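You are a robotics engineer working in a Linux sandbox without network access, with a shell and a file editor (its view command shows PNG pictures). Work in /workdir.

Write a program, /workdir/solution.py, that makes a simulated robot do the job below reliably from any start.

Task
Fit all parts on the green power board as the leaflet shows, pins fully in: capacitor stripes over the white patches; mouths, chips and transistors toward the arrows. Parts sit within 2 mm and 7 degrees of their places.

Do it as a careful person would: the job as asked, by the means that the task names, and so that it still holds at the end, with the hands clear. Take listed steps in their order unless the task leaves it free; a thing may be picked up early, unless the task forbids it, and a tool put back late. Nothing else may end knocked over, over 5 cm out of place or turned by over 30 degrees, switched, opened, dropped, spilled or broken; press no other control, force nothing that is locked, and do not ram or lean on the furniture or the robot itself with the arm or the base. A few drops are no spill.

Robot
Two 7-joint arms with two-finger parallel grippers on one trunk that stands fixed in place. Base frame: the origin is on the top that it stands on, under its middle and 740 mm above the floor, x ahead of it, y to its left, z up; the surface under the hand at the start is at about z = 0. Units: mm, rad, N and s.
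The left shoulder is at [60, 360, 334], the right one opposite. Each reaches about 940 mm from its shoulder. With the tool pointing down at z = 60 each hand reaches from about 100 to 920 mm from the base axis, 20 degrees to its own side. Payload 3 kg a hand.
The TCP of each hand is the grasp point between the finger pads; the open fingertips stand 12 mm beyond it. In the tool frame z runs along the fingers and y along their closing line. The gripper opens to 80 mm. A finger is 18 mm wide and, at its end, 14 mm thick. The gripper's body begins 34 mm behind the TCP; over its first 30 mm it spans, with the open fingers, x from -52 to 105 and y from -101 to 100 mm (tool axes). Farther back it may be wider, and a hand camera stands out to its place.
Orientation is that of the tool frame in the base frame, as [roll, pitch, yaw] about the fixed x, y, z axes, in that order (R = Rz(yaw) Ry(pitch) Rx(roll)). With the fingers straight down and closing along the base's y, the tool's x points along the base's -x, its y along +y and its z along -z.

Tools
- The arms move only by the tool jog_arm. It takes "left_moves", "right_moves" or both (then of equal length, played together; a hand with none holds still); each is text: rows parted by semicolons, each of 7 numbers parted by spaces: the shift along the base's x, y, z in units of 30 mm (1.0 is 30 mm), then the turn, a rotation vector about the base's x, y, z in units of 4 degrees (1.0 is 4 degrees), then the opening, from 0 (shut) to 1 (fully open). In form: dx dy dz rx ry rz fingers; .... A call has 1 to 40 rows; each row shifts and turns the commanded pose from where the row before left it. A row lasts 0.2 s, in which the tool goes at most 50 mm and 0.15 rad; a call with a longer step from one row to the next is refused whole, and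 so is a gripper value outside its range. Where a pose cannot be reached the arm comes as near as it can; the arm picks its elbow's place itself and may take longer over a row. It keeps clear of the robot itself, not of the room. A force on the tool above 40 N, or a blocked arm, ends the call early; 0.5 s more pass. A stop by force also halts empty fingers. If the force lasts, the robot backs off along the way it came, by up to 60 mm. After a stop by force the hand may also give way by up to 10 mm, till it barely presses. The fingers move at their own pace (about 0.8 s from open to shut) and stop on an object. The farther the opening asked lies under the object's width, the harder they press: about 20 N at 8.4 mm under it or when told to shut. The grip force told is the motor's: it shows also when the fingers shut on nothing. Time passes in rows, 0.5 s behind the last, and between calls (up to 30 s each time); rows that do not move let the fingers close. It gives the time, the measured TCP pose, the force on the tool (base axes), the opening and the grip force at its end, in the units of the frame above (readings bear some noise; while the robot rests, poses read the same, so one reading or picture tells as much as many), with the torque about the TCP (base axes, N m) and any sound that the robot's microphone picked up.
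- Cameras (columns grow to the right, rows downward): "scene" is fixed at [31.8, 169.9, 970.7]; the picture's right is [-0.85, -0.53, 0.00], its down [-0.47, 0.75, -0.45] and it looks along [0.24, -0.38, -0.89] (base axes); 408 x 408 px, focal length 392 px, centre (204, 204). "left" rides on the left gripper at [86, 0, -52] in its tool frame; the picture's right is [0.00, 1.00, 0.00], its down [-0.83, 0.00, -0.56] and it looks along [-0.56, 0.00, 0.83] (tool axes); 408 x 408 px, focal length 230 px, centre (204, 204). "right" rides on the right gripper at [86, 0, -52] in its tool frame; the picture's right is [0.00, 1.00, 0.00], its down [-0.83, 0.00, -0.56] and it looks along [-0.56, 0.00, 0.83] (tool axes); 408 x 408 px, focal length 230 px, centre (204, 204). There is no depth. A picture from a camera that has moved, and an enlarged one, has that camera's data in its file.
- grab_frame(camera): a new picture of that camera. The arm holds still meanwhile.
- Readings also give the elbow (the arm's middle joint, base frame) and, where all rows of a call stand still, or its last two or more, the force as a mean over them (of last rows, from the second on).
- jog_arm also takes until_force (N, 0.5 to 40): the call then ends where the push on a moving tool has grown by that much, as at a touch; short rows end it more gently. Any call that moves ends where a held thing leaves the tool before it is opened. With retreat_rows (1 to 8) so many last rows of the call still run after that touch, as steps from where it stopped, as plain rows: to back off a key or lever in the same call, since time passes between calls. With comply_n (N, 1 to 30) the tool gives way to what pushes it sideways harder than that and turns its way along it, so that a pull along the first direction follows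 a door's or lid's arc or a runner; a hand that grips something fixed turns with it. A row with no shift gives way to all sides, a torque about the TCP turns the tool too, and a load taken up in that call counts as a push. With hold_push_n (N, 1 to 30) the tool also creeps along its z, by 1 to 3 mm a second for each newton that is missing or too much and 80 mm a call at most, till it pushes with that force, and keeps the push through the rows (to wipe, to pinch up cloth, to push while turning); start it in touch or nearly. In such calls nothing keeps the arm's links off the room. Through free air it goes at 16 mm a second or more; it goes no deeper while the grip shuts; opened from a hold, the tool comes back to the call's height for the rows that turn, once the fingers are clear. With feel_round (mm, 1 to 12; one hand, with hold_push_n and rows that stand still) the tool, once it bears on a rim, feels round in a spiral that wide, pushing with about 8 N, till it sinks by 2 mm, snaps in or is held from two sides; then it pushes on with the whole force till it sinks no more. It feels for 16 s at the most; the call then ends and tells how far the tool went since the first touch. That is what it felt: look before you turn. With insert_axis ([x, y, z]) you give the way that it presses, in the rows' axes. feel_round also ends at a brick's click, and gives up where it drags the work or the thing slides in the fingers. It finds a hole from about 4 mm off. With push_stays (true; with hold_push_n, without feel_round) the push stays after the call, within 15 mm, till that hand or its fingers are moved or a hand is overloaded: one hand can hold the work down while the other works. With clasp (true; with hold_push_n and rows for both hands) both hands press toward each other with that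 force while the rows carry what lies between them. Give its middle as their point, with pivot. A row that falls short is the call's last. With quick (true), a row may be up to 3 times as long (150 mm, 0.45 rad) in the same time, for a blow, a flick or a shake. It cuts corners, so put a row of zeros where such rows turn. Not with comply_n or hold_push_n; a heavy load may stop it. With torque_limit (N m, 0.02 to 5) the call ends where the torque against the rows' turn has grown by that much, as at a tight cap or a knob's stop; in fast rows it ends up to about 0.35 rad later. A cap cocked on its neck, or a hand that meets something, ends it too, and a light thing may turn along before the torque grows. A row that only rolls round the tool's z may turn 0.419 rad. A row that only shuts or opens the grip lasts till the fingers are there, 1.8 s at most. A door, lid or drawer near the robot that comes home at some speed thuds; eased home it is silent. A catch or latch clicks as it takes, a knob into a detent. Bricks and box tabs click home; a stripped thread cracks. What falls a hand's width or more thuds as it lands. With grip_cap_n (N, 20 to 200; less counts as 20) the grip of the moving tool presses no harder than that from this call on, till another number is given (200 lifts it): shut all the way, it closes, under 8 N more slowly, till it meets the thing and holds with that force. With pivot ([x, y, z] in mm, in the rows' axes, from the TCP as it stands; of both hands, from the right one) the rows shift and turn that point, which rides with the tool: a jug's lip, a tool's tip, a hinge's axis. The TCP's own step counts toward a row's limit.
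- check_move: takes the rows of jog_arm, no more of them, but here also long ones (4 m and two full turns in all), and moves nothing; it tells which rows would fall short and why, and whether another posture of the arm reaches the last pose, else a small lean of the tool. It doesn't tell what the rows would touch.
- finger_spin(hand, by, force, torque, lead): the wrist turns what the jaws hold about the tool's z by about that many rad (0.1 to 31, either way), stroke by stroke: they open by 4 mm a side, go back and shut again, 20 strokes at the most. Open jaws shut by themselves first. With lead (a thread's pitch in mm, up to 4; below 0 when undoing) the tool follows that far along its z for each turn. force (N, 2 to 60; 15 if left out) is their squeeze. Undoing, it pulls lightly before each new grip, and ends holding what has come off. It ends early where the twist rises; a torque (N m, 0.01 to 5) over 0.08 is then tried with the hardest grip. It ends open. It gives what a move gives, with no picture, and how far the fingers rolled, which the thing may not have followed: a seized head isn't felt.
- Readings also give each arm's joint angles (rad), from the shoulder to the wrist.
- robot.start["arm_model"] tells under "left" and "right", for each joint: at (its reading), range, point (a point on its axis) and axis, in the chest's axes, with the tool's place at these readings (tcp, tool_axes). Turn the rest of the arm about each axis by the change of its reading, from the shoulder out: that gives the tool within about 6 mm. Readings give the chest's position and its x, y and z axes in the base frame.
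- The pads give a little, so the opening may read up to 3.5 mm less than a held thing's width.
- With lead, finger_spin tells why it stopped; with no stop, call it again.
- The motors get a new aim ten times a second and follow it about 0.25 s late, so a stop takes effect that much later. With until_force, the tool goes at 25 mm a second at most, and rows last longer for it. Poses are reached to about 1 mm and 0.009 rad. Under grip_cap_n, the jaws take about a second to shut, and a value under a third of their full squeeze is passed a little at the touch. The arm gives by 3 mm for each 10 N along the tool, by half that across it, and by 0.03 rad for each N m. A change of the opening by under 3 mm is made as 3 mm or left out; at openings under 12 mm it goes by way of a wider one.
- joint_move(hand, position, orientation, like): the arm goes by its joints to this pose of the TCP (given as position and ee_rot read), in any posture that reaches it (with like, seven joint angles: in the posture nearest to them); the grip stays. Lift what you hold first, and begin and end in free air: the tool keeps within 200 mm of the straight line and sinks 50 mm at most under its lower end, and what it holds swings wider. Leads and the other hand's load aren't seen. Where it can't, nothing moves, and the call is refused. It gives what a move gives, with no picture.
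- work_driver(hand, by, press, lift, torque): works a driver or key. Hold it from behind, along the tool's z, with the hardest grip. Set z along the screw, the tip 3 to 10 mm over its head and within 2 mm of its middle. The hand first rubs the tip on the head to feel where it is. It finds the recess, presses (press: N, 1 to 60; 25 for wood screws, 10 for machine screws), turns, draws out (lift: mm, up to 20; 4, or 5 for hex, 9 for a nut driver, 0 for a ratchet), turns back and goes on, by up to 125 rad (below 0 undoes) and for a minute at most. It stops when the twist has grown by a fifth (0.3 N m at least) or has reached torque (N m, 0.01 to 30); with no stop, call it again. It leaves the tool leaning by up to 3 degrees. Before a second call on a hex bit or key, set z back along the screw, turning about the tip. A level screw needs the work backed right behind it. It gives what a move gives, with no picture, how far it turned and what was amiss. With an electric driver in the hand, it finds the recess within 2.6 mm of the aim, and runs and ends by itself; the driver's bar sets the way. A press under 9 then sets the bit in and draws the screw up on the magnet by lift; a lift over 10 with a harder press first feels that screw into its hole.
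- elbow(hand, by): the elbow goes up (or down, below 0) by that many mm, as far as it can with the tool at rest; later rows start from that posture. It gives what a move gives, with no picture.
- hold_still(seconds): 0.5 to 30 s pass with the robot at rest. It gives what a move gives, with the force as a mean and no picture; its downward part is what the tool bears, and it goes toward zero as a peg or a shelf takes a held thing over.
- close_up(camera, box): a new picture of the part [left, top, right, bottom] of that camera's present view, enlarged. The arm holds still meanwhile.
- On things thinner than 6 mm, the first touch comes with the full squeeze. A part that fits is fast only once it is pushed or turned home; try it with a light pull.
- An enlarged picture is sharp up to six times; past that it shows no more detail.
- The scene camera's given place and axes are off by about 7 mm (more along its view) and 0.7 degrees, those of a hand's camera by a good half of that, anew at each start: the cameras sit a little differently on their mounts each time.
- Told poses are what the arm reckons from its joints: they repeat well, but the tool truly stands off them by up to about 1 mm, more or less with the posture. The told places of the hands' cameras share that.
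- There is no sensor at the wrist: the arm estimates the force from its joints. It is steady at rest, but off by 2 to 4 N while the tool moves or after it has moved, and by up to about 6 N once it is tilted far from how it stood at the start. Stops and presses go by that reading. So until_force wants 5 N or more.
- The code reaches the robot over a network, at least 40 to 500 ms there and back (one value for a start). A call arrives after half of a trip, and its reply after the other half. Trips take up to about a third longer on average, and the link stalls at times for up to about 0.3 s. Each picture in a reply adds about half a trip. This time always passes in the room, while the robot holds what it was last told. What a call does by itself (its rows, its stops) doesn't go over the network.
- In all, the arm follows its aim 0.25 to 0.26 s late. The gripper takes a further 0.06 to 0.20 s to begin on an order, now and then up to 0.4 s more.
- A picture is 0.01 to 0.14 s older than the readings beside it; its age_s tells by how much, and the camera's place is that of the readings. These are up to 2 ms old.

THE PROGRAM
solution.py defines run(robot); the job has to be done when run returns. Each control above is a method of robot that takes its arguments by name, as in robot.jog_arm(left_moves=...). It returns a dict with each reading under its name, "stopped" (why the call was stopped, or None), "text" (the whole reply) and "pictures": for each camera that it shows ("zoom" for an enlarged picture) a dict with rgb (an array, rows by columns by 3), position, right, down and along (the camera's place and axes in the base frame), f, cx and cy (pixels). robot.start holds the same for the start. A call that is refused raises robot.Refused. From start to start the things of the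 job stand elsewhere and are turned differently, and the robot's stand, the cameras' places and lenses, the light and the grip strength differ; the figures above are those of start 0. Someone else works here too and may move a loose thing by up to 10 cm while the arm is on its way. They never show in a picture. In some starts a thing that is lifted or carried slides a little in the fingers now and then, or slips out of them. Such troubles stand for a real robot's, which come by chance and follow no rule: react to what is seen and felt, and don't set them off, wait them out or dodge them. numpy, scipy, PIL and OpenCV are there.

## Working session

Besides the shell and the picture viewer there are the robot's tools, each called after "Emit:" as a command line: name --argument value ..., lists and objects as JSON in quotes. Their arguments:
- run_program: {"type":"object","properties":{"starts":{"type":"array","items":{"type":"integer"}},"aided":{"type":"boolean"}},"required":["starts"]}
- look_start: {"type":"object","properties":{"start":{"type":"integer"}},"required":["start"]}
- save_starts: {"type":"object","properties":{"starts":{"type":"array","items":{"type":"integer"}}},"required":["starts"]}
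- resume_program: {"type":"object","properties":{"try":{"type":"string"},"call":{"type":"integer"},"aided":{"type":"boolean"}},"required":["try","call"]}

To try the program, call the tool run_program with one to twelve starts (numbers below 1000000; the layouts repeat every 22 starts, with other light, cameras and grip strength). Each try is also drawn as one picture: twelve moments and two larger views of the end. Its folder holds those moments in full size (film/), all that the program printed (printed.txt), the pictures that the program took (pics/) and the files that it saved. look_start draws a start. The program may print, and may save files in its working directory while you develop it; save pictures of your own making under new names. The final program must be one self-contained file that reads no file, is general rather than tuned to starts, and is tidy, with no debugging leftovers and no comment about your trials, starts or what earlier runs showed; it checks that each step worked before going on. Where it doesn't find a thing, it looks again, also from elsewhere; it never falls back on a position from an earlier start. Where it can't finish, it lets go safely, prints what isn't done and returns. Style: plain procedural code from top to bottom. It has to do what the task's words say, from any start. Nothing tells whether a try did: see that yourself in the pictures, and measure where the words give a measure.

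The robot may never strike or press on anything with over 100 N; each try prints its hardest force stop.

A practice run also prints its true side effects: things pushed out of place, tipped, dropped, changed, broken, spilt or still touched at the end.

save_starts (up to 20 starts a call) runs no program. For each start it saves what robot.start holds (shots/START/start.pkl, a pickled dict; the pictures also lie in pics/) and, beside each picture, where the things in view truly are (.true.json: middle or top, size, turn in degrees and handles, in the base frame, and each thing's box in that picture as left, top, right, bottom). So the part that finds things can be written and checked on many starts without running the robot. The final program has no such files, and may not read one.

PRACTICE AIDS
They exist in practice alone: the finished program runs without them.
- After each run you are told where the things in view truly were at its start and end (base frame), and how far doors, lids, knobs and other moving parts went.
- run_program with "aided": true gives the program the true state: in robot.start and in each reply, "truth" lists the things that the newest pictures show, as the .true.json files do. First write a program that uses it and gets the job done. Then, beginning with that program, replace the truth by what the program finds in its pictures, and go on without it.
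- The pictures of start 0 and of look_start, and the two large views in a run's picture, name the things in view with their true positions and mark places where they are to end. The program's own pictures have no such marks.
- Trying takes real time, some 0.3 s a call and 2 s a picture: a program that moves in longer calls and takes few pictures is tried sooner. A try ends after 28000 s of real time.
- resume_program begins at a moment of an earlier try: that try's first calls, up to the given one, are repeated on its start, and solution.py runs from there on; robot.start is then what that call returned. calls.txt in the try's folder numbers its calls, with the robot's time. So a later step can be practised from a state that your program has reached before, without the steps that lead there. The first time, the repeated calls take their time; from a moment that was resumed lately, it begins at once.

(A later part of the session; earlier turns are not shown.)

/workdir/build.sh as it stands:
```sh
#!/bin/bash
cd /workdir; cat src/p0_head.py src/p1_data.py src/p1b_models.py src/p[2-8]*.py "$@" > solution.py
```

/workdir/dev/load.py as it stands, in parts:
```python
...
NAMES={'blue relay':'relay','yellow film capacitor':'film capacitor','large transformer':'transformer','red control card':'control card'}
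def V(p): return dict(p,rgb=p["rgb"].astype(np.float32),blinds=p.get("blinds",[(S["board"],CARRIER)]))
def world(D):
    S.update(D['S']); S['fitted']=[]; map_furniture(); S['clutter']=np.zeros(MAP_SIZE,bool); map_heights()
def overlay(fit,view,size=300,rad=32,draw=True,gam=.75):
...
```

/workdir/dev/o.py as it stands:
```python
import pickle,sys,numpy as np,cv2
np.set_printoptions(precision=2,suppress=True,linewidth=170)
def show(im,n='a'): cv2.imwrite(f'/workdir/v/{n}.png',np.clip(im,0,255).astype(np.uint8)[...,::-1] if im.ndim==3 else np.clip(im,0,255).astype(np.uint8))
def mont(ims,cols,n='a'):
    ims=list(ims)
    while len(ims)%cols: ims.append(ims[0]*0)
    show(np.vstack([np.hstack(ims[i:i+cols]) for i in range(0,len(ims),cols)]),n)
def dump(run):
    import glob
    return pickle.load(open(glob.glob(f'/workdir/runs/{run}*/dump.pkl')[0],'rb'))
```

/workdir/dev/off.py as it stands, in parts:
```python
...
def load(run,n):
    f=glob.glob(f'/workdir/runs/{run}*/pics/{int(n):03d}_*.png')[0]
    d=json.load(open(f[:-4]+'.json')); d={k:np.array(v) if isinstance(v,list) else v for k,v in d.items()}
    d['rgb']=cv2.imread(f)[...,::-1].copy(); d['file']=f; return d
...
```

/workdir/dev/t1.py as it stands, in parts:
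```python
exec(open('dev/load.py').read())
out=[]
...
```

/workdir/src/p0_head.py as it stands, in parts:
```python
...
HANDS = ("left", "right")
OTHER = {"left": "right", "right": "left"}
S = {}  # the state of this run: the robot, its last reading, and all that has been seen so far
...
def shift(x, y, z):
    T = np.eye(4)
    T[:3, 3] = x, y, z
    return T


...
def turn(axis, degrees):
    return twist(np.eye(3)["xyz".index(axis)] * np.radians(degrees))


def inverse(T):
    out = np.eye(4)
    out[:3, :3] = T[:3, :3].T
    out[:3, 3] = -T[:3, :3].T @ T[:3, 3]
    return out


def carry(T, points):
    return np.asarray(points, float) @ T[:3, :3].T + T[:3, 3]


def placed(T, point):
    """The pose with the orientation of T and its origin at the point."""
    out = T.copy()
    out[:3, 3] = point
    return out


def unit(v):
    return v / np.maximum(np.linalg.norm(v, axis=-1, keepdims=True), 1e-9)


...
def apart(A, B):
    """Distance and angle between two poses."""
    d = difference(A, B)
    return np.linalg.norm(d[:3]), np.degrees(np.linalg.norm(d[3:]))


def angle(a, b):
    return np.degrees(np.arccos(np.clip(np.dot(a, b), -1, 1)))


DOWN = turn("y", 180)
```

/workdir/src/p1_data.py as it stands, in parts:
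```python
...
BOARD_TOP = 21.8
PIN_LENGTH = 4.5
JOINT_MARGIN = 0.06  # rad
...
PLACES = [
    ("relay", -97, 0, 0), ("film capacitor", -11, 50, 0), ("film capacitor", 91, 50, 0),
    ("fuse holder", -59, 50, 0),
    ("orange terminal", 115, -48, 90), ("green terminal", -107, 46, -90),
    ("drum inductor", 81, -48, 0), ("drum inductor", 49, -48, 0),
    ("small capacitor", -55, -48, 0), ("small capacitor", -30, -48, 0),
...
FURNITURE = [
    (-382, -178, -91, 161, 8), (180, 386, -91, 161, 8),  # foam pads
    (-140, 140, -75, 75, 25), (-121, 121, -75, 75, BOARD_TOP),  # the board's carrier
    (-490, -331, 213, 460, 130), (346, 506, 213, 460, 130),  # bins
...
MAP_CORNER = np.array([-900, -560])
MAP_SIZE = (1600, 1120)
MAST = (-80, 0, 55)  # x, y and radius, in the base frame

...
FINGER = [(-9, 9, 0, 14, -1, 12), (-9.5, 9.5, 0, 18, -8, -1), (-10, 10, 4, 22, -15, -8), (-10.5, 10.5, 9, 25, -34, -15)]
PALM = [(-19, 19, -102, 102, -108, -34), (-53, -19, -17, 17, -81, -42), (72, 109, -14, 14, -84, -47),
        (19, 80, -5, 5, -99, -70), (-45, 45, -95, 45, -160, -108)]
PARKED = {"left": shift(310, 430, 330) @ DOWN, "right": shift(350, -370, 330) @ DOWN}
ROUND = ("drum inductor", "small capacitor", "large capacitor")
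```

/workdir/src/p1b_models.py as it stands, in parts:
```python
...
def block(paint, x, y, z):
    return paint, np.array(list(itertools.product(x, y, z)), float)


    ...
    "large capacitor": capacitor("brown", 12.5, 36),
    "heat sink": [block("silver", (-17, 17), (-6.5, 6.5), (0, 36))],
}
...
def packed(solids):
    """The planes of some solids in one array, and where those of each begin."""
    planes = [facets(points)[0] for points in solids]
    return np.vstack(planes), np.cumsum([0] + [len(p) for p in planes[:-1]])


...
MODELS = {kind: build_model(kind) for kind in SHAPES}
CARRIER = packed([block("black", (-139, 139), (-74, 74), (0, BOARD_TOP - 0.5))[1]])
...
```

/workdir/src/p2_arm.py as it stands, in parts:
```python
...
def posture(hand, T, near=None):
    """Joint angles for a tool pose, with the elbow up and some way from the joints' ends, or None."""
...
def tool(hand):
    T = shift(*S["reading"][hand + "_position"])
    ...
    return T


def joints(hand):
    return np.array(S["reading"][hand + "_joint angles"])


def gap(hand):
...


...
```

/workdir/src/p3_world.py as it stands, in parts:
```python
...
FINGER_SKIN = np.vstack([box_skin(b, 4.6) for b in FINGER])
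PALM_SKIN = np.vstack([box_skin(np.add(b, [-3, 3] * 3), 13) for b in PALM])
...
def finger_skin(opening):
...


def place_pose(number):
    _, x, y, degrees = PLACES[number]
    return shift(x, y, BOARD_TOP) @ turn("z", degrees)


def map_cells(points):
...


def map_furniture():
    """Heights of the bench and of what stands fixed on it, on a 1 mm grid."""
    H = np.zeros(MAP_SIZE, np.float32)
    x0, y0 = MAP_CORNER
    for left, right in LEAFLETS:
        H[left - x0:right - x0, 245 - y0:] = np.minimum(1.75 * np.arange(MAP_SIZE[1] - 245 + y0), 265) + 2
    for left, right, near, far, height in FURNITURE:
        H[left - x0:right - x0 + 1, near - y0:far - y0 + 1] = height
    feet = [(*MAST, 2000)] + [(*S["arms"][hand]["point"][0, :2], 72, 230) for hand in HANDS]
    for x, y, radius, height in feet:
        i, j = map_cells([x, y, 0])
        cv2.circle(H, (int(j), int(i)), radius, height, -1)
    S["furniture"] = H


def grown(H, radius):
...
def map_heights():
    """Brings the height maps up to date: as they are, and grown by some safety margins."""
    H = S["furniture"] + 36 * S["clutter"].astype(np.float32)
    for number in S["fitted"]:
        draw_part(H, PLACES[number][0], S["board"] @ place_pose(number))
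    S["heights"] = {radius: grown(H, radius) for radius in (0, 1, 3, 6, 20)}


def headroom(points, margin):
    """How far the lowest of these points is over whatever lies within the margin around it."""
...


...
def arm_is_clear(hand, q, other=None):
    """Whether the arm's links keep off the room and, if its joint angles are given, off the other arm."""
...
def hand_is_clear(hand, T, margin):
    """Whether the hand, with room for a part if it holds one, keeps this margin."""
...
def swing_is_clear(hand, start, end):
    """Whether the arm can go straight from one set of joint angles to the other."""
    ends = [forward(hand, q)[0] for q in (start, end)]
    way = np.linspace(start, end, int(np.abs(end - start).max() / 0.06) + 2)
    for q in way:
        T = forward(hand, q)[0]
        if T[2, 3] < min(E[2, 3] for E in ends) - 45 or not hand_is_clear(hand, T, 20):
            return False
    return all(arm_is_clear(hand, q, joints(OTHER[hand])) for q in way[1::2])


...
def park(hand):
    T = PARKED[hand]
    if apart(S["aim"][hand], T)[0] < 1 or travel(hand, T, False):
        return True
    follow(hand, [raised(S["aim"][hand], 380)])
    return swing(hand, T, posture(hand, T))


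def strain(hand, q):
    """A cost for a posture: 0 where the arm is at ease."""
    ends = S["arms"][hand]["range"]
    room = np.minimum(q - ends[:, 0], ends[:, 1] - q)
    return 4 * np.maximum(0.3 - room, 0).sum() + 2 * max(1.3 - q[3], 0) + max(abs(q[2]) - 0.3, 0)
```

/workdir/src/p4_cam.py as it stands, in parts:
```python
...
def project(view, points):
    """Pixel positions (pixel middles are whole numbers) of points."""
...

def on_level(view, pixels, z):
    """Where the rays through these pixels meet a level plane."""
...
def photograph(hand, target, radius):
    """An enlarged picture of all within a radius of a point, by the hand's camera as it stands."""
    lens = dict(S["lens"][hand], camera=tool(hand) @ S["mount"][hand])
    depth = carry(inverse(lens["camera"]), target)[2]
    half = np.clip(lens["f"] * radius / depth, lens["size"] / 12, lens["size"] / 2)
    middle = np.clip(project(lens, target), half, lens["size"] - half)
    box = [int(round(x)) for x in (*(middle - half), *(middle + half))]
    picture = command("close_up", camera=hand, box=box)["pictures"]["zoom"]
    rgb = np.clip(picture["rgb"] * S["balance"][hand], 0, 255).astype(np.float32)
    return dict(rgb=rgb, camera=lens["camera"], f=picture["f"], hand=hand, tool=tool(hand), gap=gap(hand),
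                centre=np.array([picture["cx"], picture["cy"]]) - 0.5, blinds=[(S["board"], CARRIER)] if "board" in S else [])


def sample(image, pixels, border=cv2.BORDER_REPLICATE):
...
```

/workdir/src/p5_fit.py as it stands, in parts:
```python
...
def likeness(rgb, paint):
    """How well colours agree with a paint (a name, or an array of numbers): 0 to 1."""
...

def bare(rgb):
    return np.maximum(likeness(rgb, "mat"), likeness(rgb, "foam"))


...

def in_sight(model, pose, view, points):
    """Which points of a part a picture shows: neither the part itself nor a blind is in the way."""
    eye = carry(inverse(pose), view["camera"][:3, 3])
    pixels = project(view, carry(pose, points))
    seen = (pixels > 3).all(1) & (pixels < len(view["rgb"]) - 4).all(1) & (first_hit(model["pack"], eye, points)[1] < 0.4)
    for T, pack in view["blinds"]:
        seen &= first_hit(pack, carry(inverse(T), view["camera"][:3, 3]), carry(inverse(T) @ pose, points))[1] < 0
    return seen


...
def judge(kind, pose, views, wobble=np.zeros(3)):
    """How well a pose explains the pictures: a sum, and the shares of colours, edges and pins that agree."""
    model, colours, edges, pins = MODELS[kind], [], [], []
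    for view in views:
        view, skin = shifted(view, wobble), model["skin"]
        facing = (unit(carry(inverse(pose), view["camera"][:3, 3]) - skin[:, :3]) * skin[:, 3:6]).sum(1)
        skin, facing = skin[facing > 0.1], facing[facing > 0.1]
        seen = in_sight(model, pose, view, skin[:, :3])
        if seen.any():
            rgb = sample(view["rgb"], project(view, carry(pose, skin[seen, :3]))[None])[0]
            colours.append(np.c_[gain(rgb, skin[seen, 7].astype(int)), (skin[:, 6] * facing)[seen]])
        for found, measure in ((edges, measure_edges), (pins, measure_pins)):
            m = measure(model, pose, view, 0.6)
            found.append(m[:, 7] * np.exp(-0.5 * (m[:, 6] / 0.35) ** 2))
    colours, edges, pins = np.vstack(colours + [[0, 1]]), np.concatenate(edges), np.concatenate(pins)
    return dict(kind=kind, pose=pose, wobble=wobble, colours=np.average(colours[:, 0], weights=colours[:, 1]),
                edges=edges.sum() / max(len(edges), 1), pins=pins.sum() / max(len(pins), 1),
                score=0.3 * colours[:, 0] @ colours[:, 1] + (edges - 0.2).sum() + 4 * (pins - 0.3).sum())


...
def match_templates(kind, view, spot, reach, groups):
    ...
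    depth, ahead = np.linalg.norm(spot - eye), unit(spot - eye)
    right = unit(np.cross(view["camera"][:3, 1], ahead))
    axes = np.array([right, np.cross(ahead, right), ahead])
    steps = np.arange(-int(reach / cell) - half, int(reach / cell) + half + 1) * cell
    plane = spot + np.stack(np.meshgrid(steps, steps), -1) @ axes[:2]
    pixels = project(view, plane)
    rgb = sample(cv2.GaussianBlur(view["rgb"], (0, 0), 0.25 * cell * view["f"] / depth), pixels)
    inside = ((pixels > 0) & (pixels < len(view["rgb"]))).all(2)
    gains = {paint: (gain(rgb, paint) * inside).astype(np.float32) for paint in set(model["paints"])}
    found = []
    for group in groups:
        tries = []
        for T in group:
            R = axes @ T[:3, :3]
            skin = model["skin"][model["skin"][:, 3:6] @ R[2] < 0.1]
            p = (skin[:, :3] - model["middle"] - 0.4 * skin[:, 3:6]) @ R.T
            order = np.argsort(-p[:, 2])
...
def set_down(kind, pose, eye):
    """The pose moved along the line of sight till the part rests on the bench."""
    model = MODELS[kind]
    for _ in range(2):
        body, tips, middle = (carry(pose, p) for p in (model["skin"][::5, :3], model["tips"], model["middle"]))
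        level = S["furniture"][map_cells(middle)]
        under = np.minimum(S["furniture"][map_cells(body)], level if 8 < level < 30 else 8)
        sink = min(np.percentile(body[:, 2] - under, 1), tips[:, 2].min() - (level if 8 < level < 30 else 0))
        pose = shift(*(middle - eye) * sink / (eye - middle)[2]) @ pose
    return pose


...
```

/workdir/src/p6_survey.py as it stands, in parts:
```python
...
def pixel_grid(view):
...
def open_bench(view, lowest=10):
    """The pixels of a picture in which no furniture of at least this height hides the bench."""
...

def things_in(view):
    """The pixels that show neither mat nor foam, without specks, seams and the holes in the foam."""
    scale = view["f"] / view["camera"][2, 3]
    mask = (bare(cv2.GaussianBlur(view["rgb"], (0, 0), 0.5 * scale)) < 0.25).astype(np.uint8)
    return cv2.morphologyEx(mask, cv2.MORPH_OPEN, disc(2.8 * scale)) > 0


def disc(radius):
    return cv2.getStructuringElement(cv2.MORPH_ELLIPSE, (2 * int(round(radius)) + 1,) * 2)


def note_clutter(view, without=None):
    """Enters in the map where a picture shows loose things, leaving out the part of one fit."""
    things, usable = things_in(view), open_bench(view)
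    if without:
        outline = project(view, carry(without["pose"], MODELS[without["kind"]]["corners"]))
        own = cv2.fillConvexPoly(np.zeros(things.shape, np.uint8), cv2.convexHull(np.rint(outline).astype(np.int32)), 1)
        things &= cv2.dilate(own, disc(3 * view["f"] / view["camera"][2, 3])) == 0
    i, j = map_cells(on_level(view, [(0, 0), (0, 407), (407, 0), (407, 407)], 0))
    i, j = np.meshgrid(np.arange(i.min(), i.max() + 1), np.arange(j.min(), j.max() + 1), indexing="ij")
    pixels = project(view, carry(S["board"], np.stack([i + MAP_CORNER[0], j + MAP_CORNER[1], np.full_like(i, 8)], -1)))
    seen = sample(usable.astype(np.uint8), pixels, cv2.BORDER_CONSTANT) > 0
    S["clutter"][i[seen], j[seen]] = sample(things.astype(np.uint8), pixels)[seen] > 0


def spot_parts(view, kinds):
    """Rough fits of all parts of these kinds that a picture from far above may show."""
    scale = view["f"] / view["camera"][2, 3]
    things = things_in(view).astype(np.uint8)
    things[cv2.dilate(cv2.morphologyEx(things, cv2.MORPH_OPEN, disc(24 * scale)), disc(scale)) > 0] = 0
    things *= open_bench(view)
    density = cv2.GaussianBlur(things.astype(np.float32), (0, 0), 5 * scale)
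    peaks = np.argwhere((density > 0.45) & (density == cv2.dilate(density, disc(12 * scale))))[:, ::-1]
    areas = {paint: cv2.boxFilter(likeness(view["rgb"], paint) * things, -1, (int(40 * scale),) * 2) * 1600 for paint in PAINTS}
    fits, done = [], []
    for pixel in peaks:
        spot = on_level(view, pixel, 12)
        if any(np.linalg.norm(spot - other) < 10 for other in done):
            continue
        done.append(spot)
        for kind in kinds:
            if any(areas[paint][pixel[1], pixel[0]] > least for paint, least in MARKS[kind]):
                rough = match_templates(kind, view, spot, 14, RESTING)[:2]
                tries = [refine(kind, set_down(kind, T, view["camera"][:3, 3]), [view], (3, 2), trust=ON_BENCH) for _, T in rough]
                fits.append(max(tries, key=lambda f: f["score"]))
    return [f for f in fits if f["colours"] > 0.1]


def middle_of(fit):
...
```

View /workdir/v/a.png

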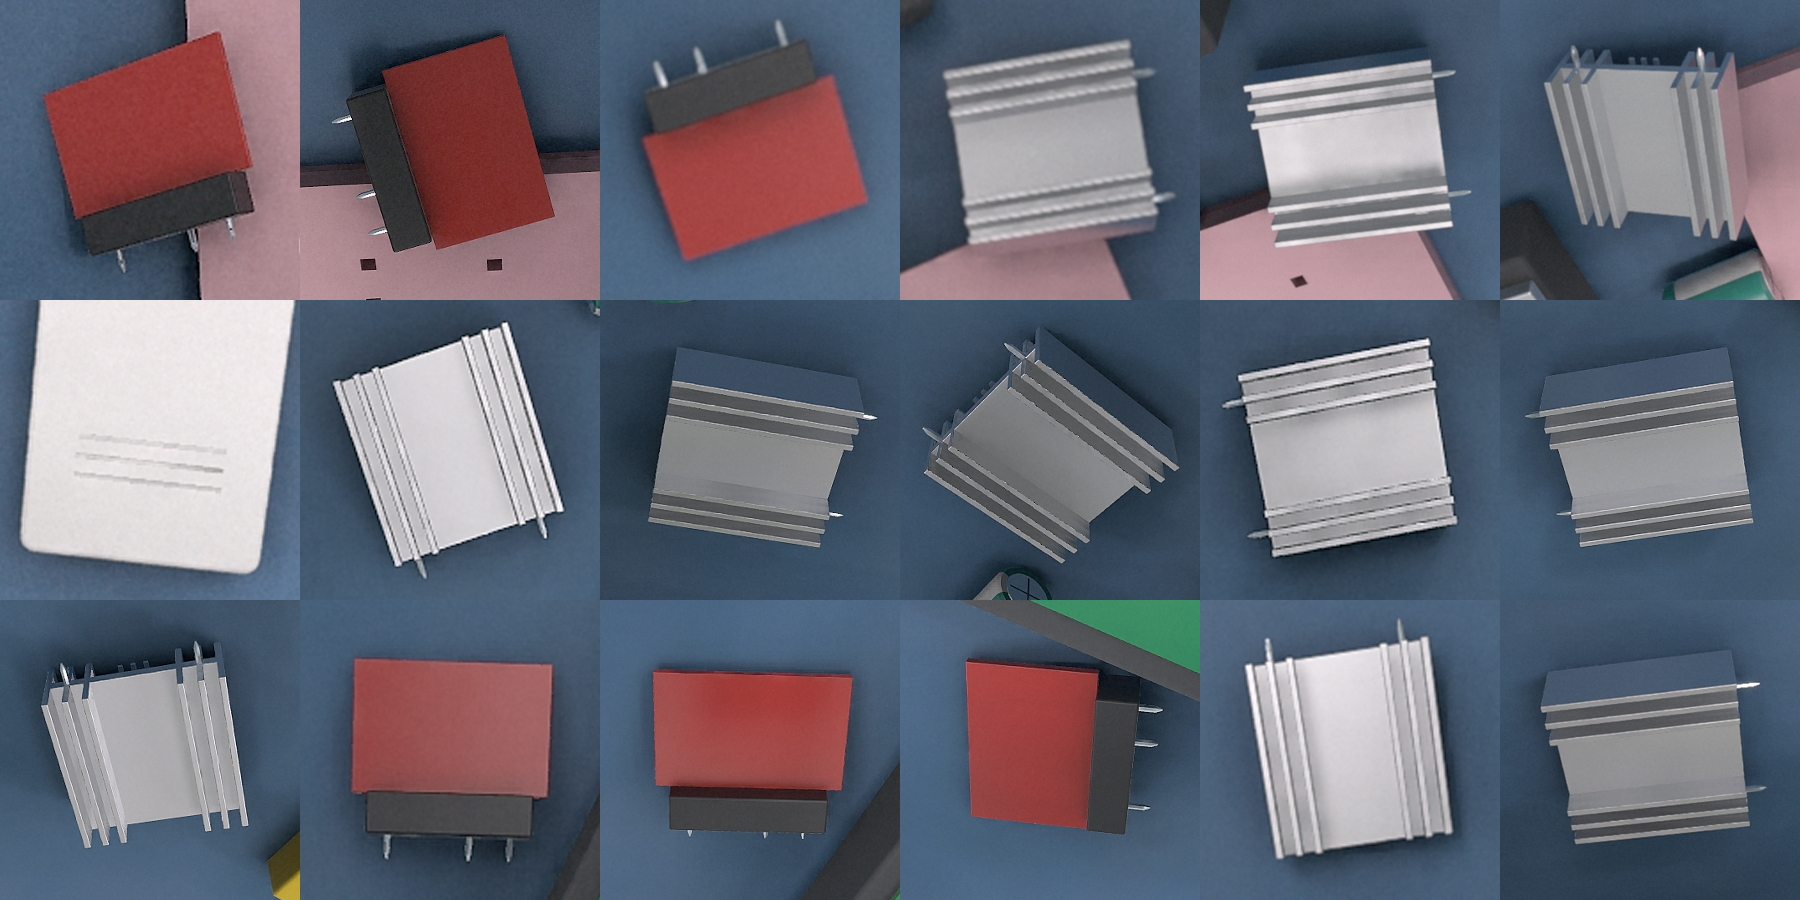

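```bash
cd /workdir && python - <<'E'
s=open('src/p1b_models.py').read()
s=s.replace('''    "heat sink": [block("silver", (-17, 17), (-6.5, 6.5), (0, 36))],''','''    "heat sink": [block("silver", (-16, 16), (-1, 1), (0, 36))]
    + [block("silver", (x - 0.55, x + 0.55), (-6.5, 6.5), (0, 36)) for x in (-16.45, -12.7, -8.85, 8.85, 12.7, 16.45)],''')
open('src/p1b_models.py','w').write(s)

s=open('src/p5_fit.py').read()
a=s.index('def bare(rgb)'); b=s.index('def in_sight')
s=s[:a]+'''def mark_bench(view):
    """Adds to a view where it shows the foam pads, and how much each pixel looks like bare mat or foam."""
    rgb = cv2.GaussianBlur(view["rgb"], (0, 0), 0.8)
    mat, foam = likeness(rgb, "mat"), likeness(rgb, "foam")
    dimmest = 0.75 * np.median(rgb[mat > 0.5, 2]) if (mat > 0.5).mean() > 0.1 else 70
    count, labels, stats, _ = cv2.connectedComponentsWithStats(
        cv2.morphologyEx(((foam > 0.5) & (rgb[..., 0] > dimmest)).astype(np.uint8), cv2.MORPH_OPEN, disc(3)))
    view["pads"] = np.zeros(mat.shape, np.uint8)
    for label in range(1, count):
        if stats[label, 4] > 300 * (view["f"] / view["camera"][2, 3]) ** 2:
            cv2.fillConvexPoly(view["pads"], cv2.convexHull(cv2.findNonZero((labels == label).astype(np.uint8))), 1)
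    if view["pads"].any():
        foam *= (rgb[..., 0] > 0.5 * np.median(rgb[view["pads"] > 0, 0])) * cv2.dilate(view["pads"], disc(3))
        mat = np.maximum(mat, foam)
    view["bare"] = mat
    return view


def disc(radius):
    return cv2.getStructuringElement(cv2.MORPH_ELLIPSE, (2 * int(round(radius)) + 1,) * 2)


def gain(rgb, bare, paint):
    """What it counts for a pose that it puts this paint on these colours."""
    return likeness(rgb, paint) * (1.5 - bare) - 0.5 - 0.3 * bare


'''+s[b:]
s=s.replace('''            rgb = sample(view["rgb"], project(view, carry(pose, skin[seen, :3]))[None])[0]
            colours.append(np.c_[gain(rgb, skin[seen, 7].astype(int)), (skin[:, 6] * facing)[seen]])''','''            pixels = project(view, carry(pose, skin[seen, :3]))[None]
            gains = gain(sample(view["rgb"], pixels), sample(view["bare"], pixels), skin[seen, 7].astype(int))[0]
            colours.append(np.c_[gains, (skin[:, 6] * facing)[seen]])''')
s=s.replace('''    gains = {paint: (gain(rgb, paint) * inside)''','''    gains = {paint: (gain(rgb, sample(view["bare"], pixels), paint) * inside)''')
s=s.replace('''        level = S["furniture"][map_cells(middle)]
        under = np.minimum(S["furniture"][map_cells(body)], level if 8 < level < 30 else 8)
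        sink = min(np.percentile(body[:, 2] - under, 1), tips[:, 2].min() - (level if 8 < level < 30 else 0))
''','''        level = BOARD_TOP if 0 < S["furniture"][map_cells(middle)] < 30 else 0
        under = np.maximum(FOAM_TOP * (S["foam"][map_cells(body)] > 0), level)
        sink = min(np.percentile(body[:, 2] - under, 2), tips[:, 2].min() - level)
''')
open('src/p5_fit.py','w').write(s)

s=open('src/p6_survey.py').read()
a=s.index('def things_in'); b=s.index('def spot_parts')
s=s[:a]+'''def things_in(view):
    """The pixels that show neither mat nor foam, without specks, seams and the holes in the foam."""
    scale = view["f"] / view["camera"][2, 3]
    mask = cv2.morphologyEx((view["bare"] < 0.3).astype(np.uint8), cv2.MORPH_CLOSE, disc(0.7 * scale))
    return cv2.morphologyEx(mask, cv2.MORPH_OPEN, disc(2.8 * scale))


def note_bench(view, without=None):
    """Enters in the maps where a picture shows foam and loose things, leaving out the part of one fit."""
    things, usable = things_in(view), open_bench(view).astype(np.uint8)
    i, j = map_cells(on_level(view, [(0, 0), (0, 407), (407, 0), (407, 407)], 0))
    i, j = np.meshgrid(np.arange(i.min(), i.max() + 1), np.arange(j.min(), j.max() + 1), indexing="ij")
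    cells = np.stack([i + MAP_CORNER[0], j + MAP_CORNER[1], np.full_like(i, FOAM_TOP)], -1)
    pixels = project(view, carry(S["board"], cells))
    seen = sample(usable, pixels, cv2.BORDER_CONSTANT) > 0
    known = seen & (sample(view["pads"] | (1 - things), pixels) > 0)
    S["foam"][i[known], j[known]] = sample(view["pads"], pixels)[known]
    if without:
        outline = project(view, carry(without["pose"], MODELS[without["kind"]]["corners"]))
        own = cv2.fillConvexPoly(np.zeros_like(things), cv2.convexHull(np.rint(outline).astype(np.int32)), 1)
        things[cv2.dilate(own, disc(3 * view["f"] / view["camera"][2, 3])) > 0] = 0
    S["clutter"][i[seen], j[seen]] = sample(things, pixels)[seen]


'''+s[b:]
s=s.replace('things_in(view).astype(np.uint8)','things_in(view)')
open('src/p6_survey.py','w').write(s)

s=open('src/p1_data.py').read()
s=s.replace('''    (-382, -178, -91, 161, 8), (180, 386, -91, 161, 8),  # foam pads
''','')
s=s.replace('PIN_LENGTH = 4.5','FOAM_TOP = 8\nPIN_LENGTH = 4.5').replace('MAST = (-80, 0, 55)','MAST = (-60, 0, 68)')
s=s.replace('PARKED = {"left": shift(310, 430, 330) @ DOWN, "right": shift(350, -370, 330) @ DOWN}\n','')
open('src/p1_data.py','w').write(s)

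s=open('src/p3_world.py').read()
s=s.replace('''    S["furniture"] = H
''','''    S["furniture"] = H
    S["foam"], S["clutter"] = np.zeros(MAP_SIZE, np.uint8), np.zeros(MAP_SIZE, np.uint8)
''')
s=s.replace('''    H = S["furniture"] + 36 * S["clutter"].astype(np.float32)
''','''    H = np.maximum(S["furniture"], FOAM_TOP * S["foam"] + 36 * S["clutter"])
''')
s=s.replace('T = PARKED[hand]','T = S["park"][hand]')
s=s.replace('''def strain(''','''def choose_parks(left_y, right_y):
    S["park"] = {"left": shift(320, left_y, 330) @ DOWN, "right": shift(350, right_y, 330) @ DOWN}
    S["parked joints"] = {hand: posture(hand, S["park"][hand]) for hand in HANDS}


def strain(''')
open('src/p3_world.py','w').write(s)
s=open('src/p4_cam.py').read()
s=s.replace('''    return dict(rgb=rgb, camera=lens["camera"], f=picture["f"], hand=hand, tool=tool(hand), gap=gap(hand),
                centre=np.array([picture["cx"], picture["cy"]]) - 0.5, blinds=[(S["board"], CARRIER)] if "board" in S else [])''','''    blinds = [(tool(h), finger_pack(round(gap(h)))) for h in HANDS if apart(tool(h), shift(*target))[0] < 150]
    return mark_bench(dict(rgb=rgb, camera=lens["camera"], f=picture["f"], hand=hand, tool=tool(hand),
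                           centre=np.array([picture["cx"], picture["cy"]]) - 0.5,
                           blinds=blinds + ([(S["board"], CARRIER)] if "board" in S else [])))


def finger_pack(opening):
    return packed([block("black", b[0:2], b[2:4], b[4:6])[1] for b in finger_boxes(opening, opening) + [-0.6, 0.6] * 3])''')
open('src/p4_cam.py','w').write(s)
s=open('src/p3_world.py').read()
s=s.replace('''def place_pose(''','''def finger_boxes(least, most):
    """The boxes that both fingers sweep between two openings."""
    one = np.array(FINGER) + [0, 0, least / 2, most / 2, 0, 0]
    return np.vstack([one, one[:, [0, 1, 3, 2, 4, 5]] * [1, 1, -1, -1, 1, 1]])


def place_pose(''')
s=s.replace('''    return all(arm_is_clear(hand, q, joints(OTHER[hand])) for q in way[1::2])''','''    return all(arm_is_clear(hand, q, joints(OTHER[hand])) for q in way[1::2])''')
open('src/p3_world.py','w').write(s)
s=open('dev/load.py').read()
s=s.replace('''def V(p): return dict(p,rgb=p["rgb"].astype(np.float32),blinds=p.get("blinds",[(S["board"],CARRIER)]))''','''def V(p): return mark_bench(dict(p,rgb=p["rgb"].astype(np.float32),blinds=p.get("blinds",[(S["board"],CARRIER)])))''')
s=s.replace('''map_furniture(); S['clutter']=np.zeros(MAP_SIZE,bool); map_heights()''','''map_furniture(); [note_bench(V(p)) for p in D['pics'] if p['tag']=='survey']; map_heights()''')
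open('dev/load.py','w').write(s)
E
cat > src/p7_plan.py <<'E'

# ---------------------------------------------------------------- choosing grips
# A grip is a dict: the tool's pose in the part's frame, the part's width there, and a cost.

def back(T, distance):
    return T @ shift(0, 0, -distance)


def pad_contact(kind, pose):
    """The grip with this tool pose, centred on the part, or None if the pads would not hold there."""
    skin = MODELS[kind]["skin"]
    x, y, z = carry(inverse(pose), skin[:, :3]).T
    passed = (np.abs(x) < 9.8) & (z < 12.5)
    if passed.sum() < 20:
        return None
    low, high = y[passed].min(), y[passed].max()
    facing, pad = skin[:, 3:6] @ pose[:3, 1], (np.abs(x) < 9) & (z < 12) & (z > -8)
    flat = np.c_[skin[:, :3] @ np.cross(pose[:3, 1], [0, 0, 1]), skin[:, 2]]
    patches = [flat[pad & (y > high - 1.4) & (facing > 0.9)], flat[pad & (y < low + 1.4) & (facing < -0.9)]]
    if min(map(len, patches)) < 8:
        return None
    first, last = np.maximum(*(p.min(0) for p in patches)) - 0.5, np.minimum(*(p.max(0) for p in patches)) + 0.5
    across, upward = last - first
    if across < 4 or upward < 5 or kind in ROUND and min(-first[0], last[0]) < 3:
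        return None
    cost = max(8 - across, 0) / 4 + max(13 - upward, 0) / 8
    return dict(pose=pose @ shift(0, (low + high) / 2, 0), width=high - low, cost=cost)


def grip_poses(kind, slants, levels):
    """Tool poses that come at the part's axis at these slants from its top, and at these levels."""
    for closing, slant, level in itertools.product(range(0, 360, 15 if kind in ROUND else 90), slants, levels):
        yield turn("z", closing) @ shift(0, 0, level) @ turn("y", slant) @ DOWN @ shift(0, 0, -6), slant


def hand_room(T, opening, margin):
    """How far the hand is over what lies under it, with this margin round the fingers."""
    return min(headroom(carry(T, finger_skin(opening)), margin), headroom(carry(T, PALM_SKIN), 3) - 2)


def effort(hand, poses):
    """The strain of the arm in the worst of these poses, or None if it does not get to all of them."""
    q, worst = None, 0
    for T in poses:
        q = posture(hand, T, q)
        if q is None or not arm_is_clear(hand, q, S["parked joints"][OTHER[hand]]):
            return None
        worst = max(worst, strain(hand, q))
    return worst


def seat_effort(hand, number, grip):
    """What it costs to set a part into its place with this grip, or None if that can't be done."""
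    seat = S["board"] @ place_pose(number) @ grip["pose"]
    if seat[2, 2] > -0.8 or hand_room(seat, grip["width"] + RELEASE, 1) < 1.2:
        return None
    work = effort(hand, [seat, shift(0, 0, HOVER) @ seat])
    return None if work is None else work + 0.5 * (hand_room(seat, grip["width"] + RELEASE, 3) < 1.2)


def seating_grips(number):
    """The grips from the top with which either hand can set a part into its place, the best first."""
    kind, found = PLACES[number][0], []
    height = 2 * MODELS[kind]["middle"][2]
    for hand in HANDS:
        for slants in ((0,), (-12, 12), (-24, 24)):
            efforts = {}
            for pose, slant in grip_poses(kind, slants, np.arange(8.5, height + 1, 3)):
                grip = pad_contact(kind, pose)
                if grip and kind in ROUND + tuple(CLOSINGS) and abs(pose[1, 1]) < 0.5 and kind not in ROUND:
                    continue
                work = grip and seat_effort(hand, number, grip)
                if work is not None:
                    found.append(dict(grip, hand=hand, cost=grip["cost"] + work + abs(slant) / 30))
    return sorted(found, key=lambda grip: grip["cost"])
E
python -c "
exec(open('dev/load.py').read())
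D=dump('012_start7'); world(D); print(S['arms']['left']['range'].T, S['arms']['left']['point'][0])
T=shift(400,100,50)@DOWN
t=time.time(); [posture('left',T) for _ in range(50)]; print('ik',(time.time()-t)/50)
q=posture('left',T);t=time.time(); [arm_is_clear('left',q,q) for _ in range(50)]; print('clear',(time.time()-t)/50)
t=time.time(); [hand_room(T,20,1) for _ in range(50)]; print('room',(time.time()-t)/50,len(FINGER_SKIN),len(PALM_SKIN))
t=time.time(); [pad_contact('relay',shift(0,0,20)@DOWN) for _ in range(50)]; print('pad',(time.time()-t)/50)
t=time.time(); map_heights(); print('map',time.time()-t)
"
```

```text
[[-2.86 -1.73 -2.86  0.1  -2.86 -0.58 -3.65]
 [ 2.86  1.73  2.86  3.04  2.86  3.12  2.08]] [ 59.76 360.02 334.1 ]
ik 0.0009035682678222657
clear 0.00018261909484863282
room 9.845256805419922e-05 370 1080
pad 0.00013654708862304688
map 0.04035592079162598
```

```bash
cd /workdir && python - <<'E'
s=open('src/p7_plan.py').read()
s=s[:s.index('def seating_grips')]
s=s.replace("cost = max(8 - across, 0) / 4 + max(13 - upward, 0) / 8","cost = max(7 - across, 0) / 4 + max(16 - across, 0) / 40 + max(13 - upward, 0) / 10")
s+='''def seating_grips(number):
    """The grips from the top with which either hand can set a part into its place, the best first."""
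    kind, found = PLACES[number][0], []
    for pose, slant in grip_poses(kind, (0, -12, 12, -24, 24), np.arange(9, 2 * MODELS[kind]["middle"][2], 2.5)):
        grip = pad_contact(kind, pose)
        for hand in HANDS if grip else ():
            work = seat_effort(hand, number, grip)
            if work is not None:
                found.append(dict(grip, hand=hand, cost=grip["cost"] + work + abs(slant) / 25))
    return sorted(found, key=lambda grip: grip["cost"])


def pick_cost(hand, pose, grip):
    """The grip with its opening and its cost for taking up a part that lies at this pose, or None."""
    T = pose @ grip["pose"]
    lean = angle(T[:3, 2], [0, 0, -1])
    for spare, margin, extra in ((10, 3, 0), (7, 3, 0.2), (6, 1, 0.6), (4, 1, 1.2)) if lean < 52 else ():
        if all(hand_room(back(T, d), grip["width"] + spare, margin) > 0.9 for d in (0, 12, 25, STANDOFF)):
            work = effort(hand, [T, back(T, STANDOFF), shift(0, 0, 45) @ T])
            if work is None:
                return None
            return dict(grip, hand=hand, opening=grip["width"] + spare, cost=grip["cost"] + work + extra + (lean / 35) ** 2)
    return None


def picking_grips(kind, pose):
    """All grips with which either hand can take up a part as it lies, the best first."""
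    height, found = 2 * MODELS[kind]["middle"][2], []
    slants = [sign * slant for slant in (15, 30, 45, 60, 75, 90, 100, 110, 120, 135, 160) for sign in (1, -1)] + [0, 180]
    for grip_pose, slant in grip_poses(kind, slants, (-2.5, 0, height / 2, height - 8, height)):
        T = pose @ grip_pose
        if T[2, 2] > -0.62:
            continue
        width = (pad_contact(kind, grip_pose) or {"width": None})["width"]
        for margin in (3, 1) if width else ():
            short = 1.2 - min(headroom(carry(T, finger_skin(width + spare)), margin) for spare in (0, 5, 10 if margin == 3 else 6))
            grip = short < 9 and pad_contact(kind, back(grip_pose, max(short, 0) / -T[2, 2]))
            options = [pick_cost(hand, pose, grip) for hand in HANDS] if grip else []
            if any(options):
                found += filter(None, options)
                break
    return sorted(found, key=lambda grip: grip["cost"])


def box_distance(points, boxes):
    return np.maximum(boxes[:, 0::2] - points[:, None], points[:, None] - boxes[:, 1::2]).max(2).min()


def hands_fit(giving, taking):
    """Whether two hands can hold one part with these grips, and come and go without touching."""
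    for palms in (False, True):
        for still, moving in ((giving, taking), (taking, giving)):
            points = np.vstack([finger_skin(still["width"])] + [PALM_SKIN] * palms)
            boxes = np.vstack([finger_boxes(moving["width"], moving["width"] + SPARE)] + [PALM] * palms) - [0, 0, 0, 0, 40, 0]
            if box_distance(carry(inverse(moving["pose"]) @ still["pose"], points), boxes) < 2:
                return False
    return True


def finger_clash(giving, taking):
    """A quick test that sorts out most pairs of grips: whether the fingertips are in each other's way."""
    tips = [(x, y * (giving["width"] / 2 + 7), z) for x in (-9, 9) for y in (-1, 1) for z in (0, 6, 12)]
    boxes = finger_boxes(taking["width"], taking["width"] + SPARE)
    return box_distance(carry(inverse(taking["pose"]) @ giving["pose"], tips), boxes) < 2


def best_taking(giving, seating):
    """The best of the seating grips with which the other hand can take a part over."""
    for taking in seating:
        if taking["hand"] != giving["hand"] and not finger_clash(giving, taking) and hands_fit(giving, taking):
            return taking
    return None


def choose_grip(kind, pose, seating, failed):
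    """The best grip for a loose part. Its "use" tells whether it can seat the part, hand it over, or only move it."""
    def fresh(grip):
        return all(grip["hand"] != other["hand"] or apart(pose @ grip["pose"], other["at"])[1] > 12 for other in failed)

    direct = [pick_cost(grip["hand"], pose, grip) for grip in seating]
    options = [dict(grip, use="seat") for grip in direct if grip and fresh(grip)]
    picking = list(filter(fresh, picking_grips(kind, pose)))
    options += [dict(grip, use="move", cost=grip["cost"] + 4) for grip in picking[:1]]
    for grip in [grip for grip in picking if grip["pose"][2, 2] > -0.3 and grip["pose"][2, 0] < 0][:40]:
        if grip["cost"] + 0.5 + seating[0]["cost"] > min(option["cost"] for option in options):
            break
        taking = best_taking(grip, seating)
        if taking:
            options.append(dict(grip, use="hand over", cost=grip["cost"] + taking["cost"] + 0.5))
    return min(options, key=lambda grip: grip["cost"], default=None)


def meeting(poses):
    """A pose of a part at which each hand can take its pose relative to it (given by hand), or None."""
    a, b = poses["left"][:3, 2], poses["right"][:3, 2]
    across = unit(b - a)
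    up = unit(np.cross(np.cross(across, -a - b + 0.01 * poses["left"][:3, 0]), across))
    level = np.eye(4)
    level[:3, :3] = np.cross(across, up), across, up
    spots = carry(S["board"], [(x, y, 150) for x in (-280, -230, -330, 280, 230, 330) for y in (35, 90)])
    best = (np.inf, None)
    for spot in sorted(spots, key=lambda p: np.hypot(p[0] - 400, p[1])):
        for heading, pitch, roll in itertools.product((0, -25, 25), (0, -25), (0, -20, 20)):
            part = placed(turn("z", heading) @ turn("y", pitch) @ turn("x", roll) @ level, spot)
            ways = {hand: [part @ poses[hand], back(part @ poses[hand], APPROACH)] for hand in HANDS}
            q = {hand: [posture(hand, T) for T in ways[hand]] for hand in HANDS}
            if any(angles is None for hand in HANDS for angles in q[hand]):
                continue
            if all(hand_is_clear(hand, T, 20) and arm_is_clear(hand, angles) for hand in HANDS for T, angles in zip(ways[hand], q[hand])):
                cost = max(strain(hand, angles) + 3 * np.abs(angles - q[hand][0]).max() ** 4 for hand in HANDS for angles in q[hand])
                cost += (abs(heading) + abs(pitch) + abs(roll)) / 150
                if cost < best[0] and arm_is_clear("left", q["left"][1], q["right"][0]):
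                    best = (cost, part)
        if best[0] < 0.5:
            break
    return best[1]
'''
s=s.replace('''
def back(T''','''
STANDOFF = 45  # from here the hand looks at a part before it closes in
APPROACH = 110  # from here it comes straight at the other hand
HOVER = 44  # a part's height over its place, clear of all that is fitted
SPARE = 9  # how much wider than a part the fingers are while it changes hands
RELEASE = 5  # how much they open over the board


def back(T''',1)
open('src/p7_plan.py','w').write(s)
E
cat > dev/t3.py <<'E'
# offline plan statistics from fits
exec(open('dev/load.py').read())
F=[x for f in sorted(_g.glob('dev/fits_*.pkl')) for x in pickle.load(open(f,'rb'))]
run=sys.argv[1]; D=dump(run); world(D); choose_parks(430,max(-740,S['board'][1,3]-400)); S['opening']={h:30 for h in HANDS}; S['held']={h:None for h in HANDS}
F=[x for x in F if x[0]==run]
for n,(kind,*_) in enumerate(PLACES):
    c=[x for x in F if x[1]['kind']==kind]
    if c:
        F=[x for x in F if x is not c[0]]; f=c[0][1]; t=time.time()
        note_bench(V(c[0][2][0]),f); map_heights(); se=seating_grips(n); t1=time.time()-t
        g=choose_grip(kind,f['pose'],se,[]); t2=time.time()-t; o=''
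        if g and g['use']=='hand over':
            k=best_taking(g,se); m=meeting({g['hand']:g['pose'],k['hand']:k['pose']}); o='B z%.1f sl%.0f w%.1f c%.2f | %s'%(k['pose'][2,3]-12,angle(k['pose'][:3,2],[0,0,-1]),k['width'],k['cost'],None if m is None else m[:3,3].round())
        print('%-16s'%kind,middle_of(f).round(),len(se),g and '%s %s c%.2f sl%.0f z%.1f w%.1f+%.0f'%(g['hand'],g['use'],g['cost'],angle(g['pose'][:3,2],[0,0,-1]),g['pose'][2,3],g['width'],g['opening']-g['width']),o,'%.1f %.1f %.1f'%(t1,t2,time.time()-t))
    S['fitted'].append(n)
E
python dev/t3.py 012_start7 > /tmp/a.txt & python dev/t3.py 012_start12 >/tmp/b.txt; wait; cat /tmp/a.txt /tmp/b.txt
```

```text
relay            [ 96. 163.  15.] 160 right seat c0.00 sl0 z15.0 w12.6+10  0.5 1.9 1.9
film capacitor   [ 489. -130.    5.] 151 right hand over c1.86 sl100 z-4.1 w26.0+10 B z3.0 sl0 w11.0 c0.50 | [ 410. -367.  150.] 0.5 0.7 2.0
film capacitor   [437. -13.   5.] 154 None  0.5 0.6 0.6
fuse holder      [ 483. -346.    8.] 29 None  0.2 0.2 0.2
orange terminal  [ 518. -460.    7.] 82 None  0.6 0.8 0.8
green terminal   [92. 96.  7.] 99 right move c4.09 sl90 z12.1 w24.0+10  0.4 0.9 0.9
drum inductor    [ 447. -529.    9.] 524 right hand over c1.49 sl100 z-1.1 w17.8+10 B z10.5 sl0 w17.8 c0.29 | [410.  93. 150.] 4.0 4.6 4.8
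drum inductor    [169. -81.   9.] 570 right hand over c2.05 sl100 z-1.5 w17.8+10 B z10.5 sl0 w17.8 c0.29 | [410.  93. 150.] 2.7 4.1 4.3
small capacitor  [ 238. -552.    8.] 1242 right hand over c2.97 sl75 z1.9 w16.0+7 B z15.4 sl12 w16.0 c0.89 | [410.  93. 150.] 3.6 4.6 4.8
small capacitor  [497. -48.   8.] 457 left move c4.20 sl90 z17.8 w16.0+10  1.6 2.2 2.2
small capacitor  [469.   6.   7.] 419 right hand over c1.58 sl90 z-0.0 w16.0+7 B z13.0 sl0 w16.0 c0.21 | [410.  93. 150.] 2.0 2.6 2.8
small capacitor  [285.  30.   8.] 362 None  1.9 2.2 2.2
control card     [ 186. -591.    4.] 118 right hand over c3.36 sl100 z-4.0 w32.0+10 B z10.5 sl0 w1.6 c0.00 | [ 410. -367.  150.] 0.4 0.5 1.8
transformer      [ 141. -479.   20.] 248 right move c6.07 sl15 z28.9 w28.0+10  1.0 1.5 1.5
ring choke       [177.  85.  19.] 208 right seat c0.44 sl0 z17.5 w13.0+10  0.7 2.0 2.0
large capacitor  [ 444. -343.   12.] 1354 right move c4.66 sl90 z36.1 w25.0+10  3.9 4.4 4.4
large capacitor  [148. 227.  12.] 1000 right hand over c1.49 sl75 z2.9 w25.0+10 B z23.0 sl0 w25.0 c0.14 | [410.  93. 150.] 3.2 4.4 4.5
heat sink        [234.  33.  14.] 116 right hand over c1.08 sl90 z-0.0 w34.0+10 B z15.5 sl0 w34.0 c0.08 | [410.  93. 150.] 0.5 0.8 0.9
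heat sink        [310. 385.   6.] 121 None  0.8 0.8 0.8
relay            [189. 124.  15.] 164 right seat c0.00 sl0 z15.0 w12.6+10  0.5 2.0 2.0
film capacitor   [453.  17.   6.] 136 None  0.4 0.5 0.5
film capacitor   [398. 125.   5.] 134 left hand over c2.05 sl100 z8.3 w26.0+10 B z13.0 sl0 w11.0 c1.22 | [410. 192. 150.] 0.4 0.8 1.0
fuse holder      [ 401. -210.    5.] 19 left hand over c2.24 sl100 z-1.6 w32.0+10 B z3.0 sl0 w12.0 c1.10 | [410. 192. 150.] 0.2 0.4 0.6
orange terminal  [226. -89.   6.] 103 right hand over c2.54 sl90 z-2.5 w16.0+10 B z10.5 sl0 w16.0 c0.38 | [410. 192. 150.] 0.5 0.6 0.8
green terminal   [203. 262.   7.] 61 right move c5.01 sl75 z2.3 w24.0+6  0.3 0.4 0.4
drum inductor    [ 513. -294.    9.] 650 None  2.0 2.5 2.5
drum inductor    [  82. -233.    9.] 411 None  1.4 1.7 1.7
small capacitor  [ 460. -131.    8.] 1274 left hand over c1.30 sl100 z-1.3 w16.0+10 B z10.5 sl0 w15.9 c0.20 | [410. 192. 150.] 3.4 4.4 4.5
small capacitor  [426.  93.   7.] 459 None  1.5 1.8 1.8
small capacitor  [314. 119.   7.] 410 right move c5.02 sl120 z6.3 w16.0+10  1.4 1.8 1.8
small capacitor  [496. 333.   8.] 439 None  1.5 1.8 1.8
control card     [215.  33.   4.] 118 None  0.4 0.4 0.4
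transformer      [ 188. -206.   19.] 264 left seat c0.00 sl0 z17.5 w28.0+10  0.7 2.4 2.4
ring choke       [505.  53.  18.] 207 right seat c0.01 sl0 z27.5 w13.0+10  0.6 1.1 1.1
large capacitor  [569. 265.  12.] 1386 None  3.7 4.0 4.0
heat sink        [ 505. -106.    7.] 122 None  0.5 0.6 0.6
heat sink        [458. -39.   6.] 128 right hand over c1.57 sl75 z2.4 w34.0+10 B z12.9 sl12 w34.0 c0.56 | [410. 192. 150.] 0.5 0.8 0.9
```

```bash
cd /workdir && cat > dev/t4.py <<'E'
exec(open('dev/load.py').read())
F=[x for f in sorted(_g.glob('dev/fits_*.pkl')) for x in pickle.load(open(f,'rb'))]
ims=[]
for run in sys.argv[1:]:
  D=dump(run); world(D); choose_parks(430,max(-740,S['board'][1,3]-400)); S['opening']={h:30 for h in HANDS}; S['held']={h:None for h in HANDS}
  C=S['clutter'].copy()
  for r,f,g,b in F:
    if r!=run: continue
    S['clutter']=C.copy(); v=V(g[0]); note_bench(v,f); map_heights()
    if not picking_grips(f['kind'],f['pose']):
        H=S['heights'][0][map_cells(on_level(v,pixel_grid(v),8))]; im=v['rgb'].copy()*1.3; im[(H>30)&(cv2.erode(H,disc(2))<=30)]=[255,0,255]; im[(H>5)&(cv2.erode(H,disc(1))<5)]=[255,255,0]
        im=cv2.resize(im,(300,300),interpolation=cv2.INTER_AREA); cv2.putText(im,f['kind']+str(middle_of(f).round()),(2,12),0,.42,(255,255,255)); ims.append(im)
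mont(ims,6)
E
python dev/t4.py 012_start7 012_start12 012_start15 011_start4
```

```text
(no output)
```

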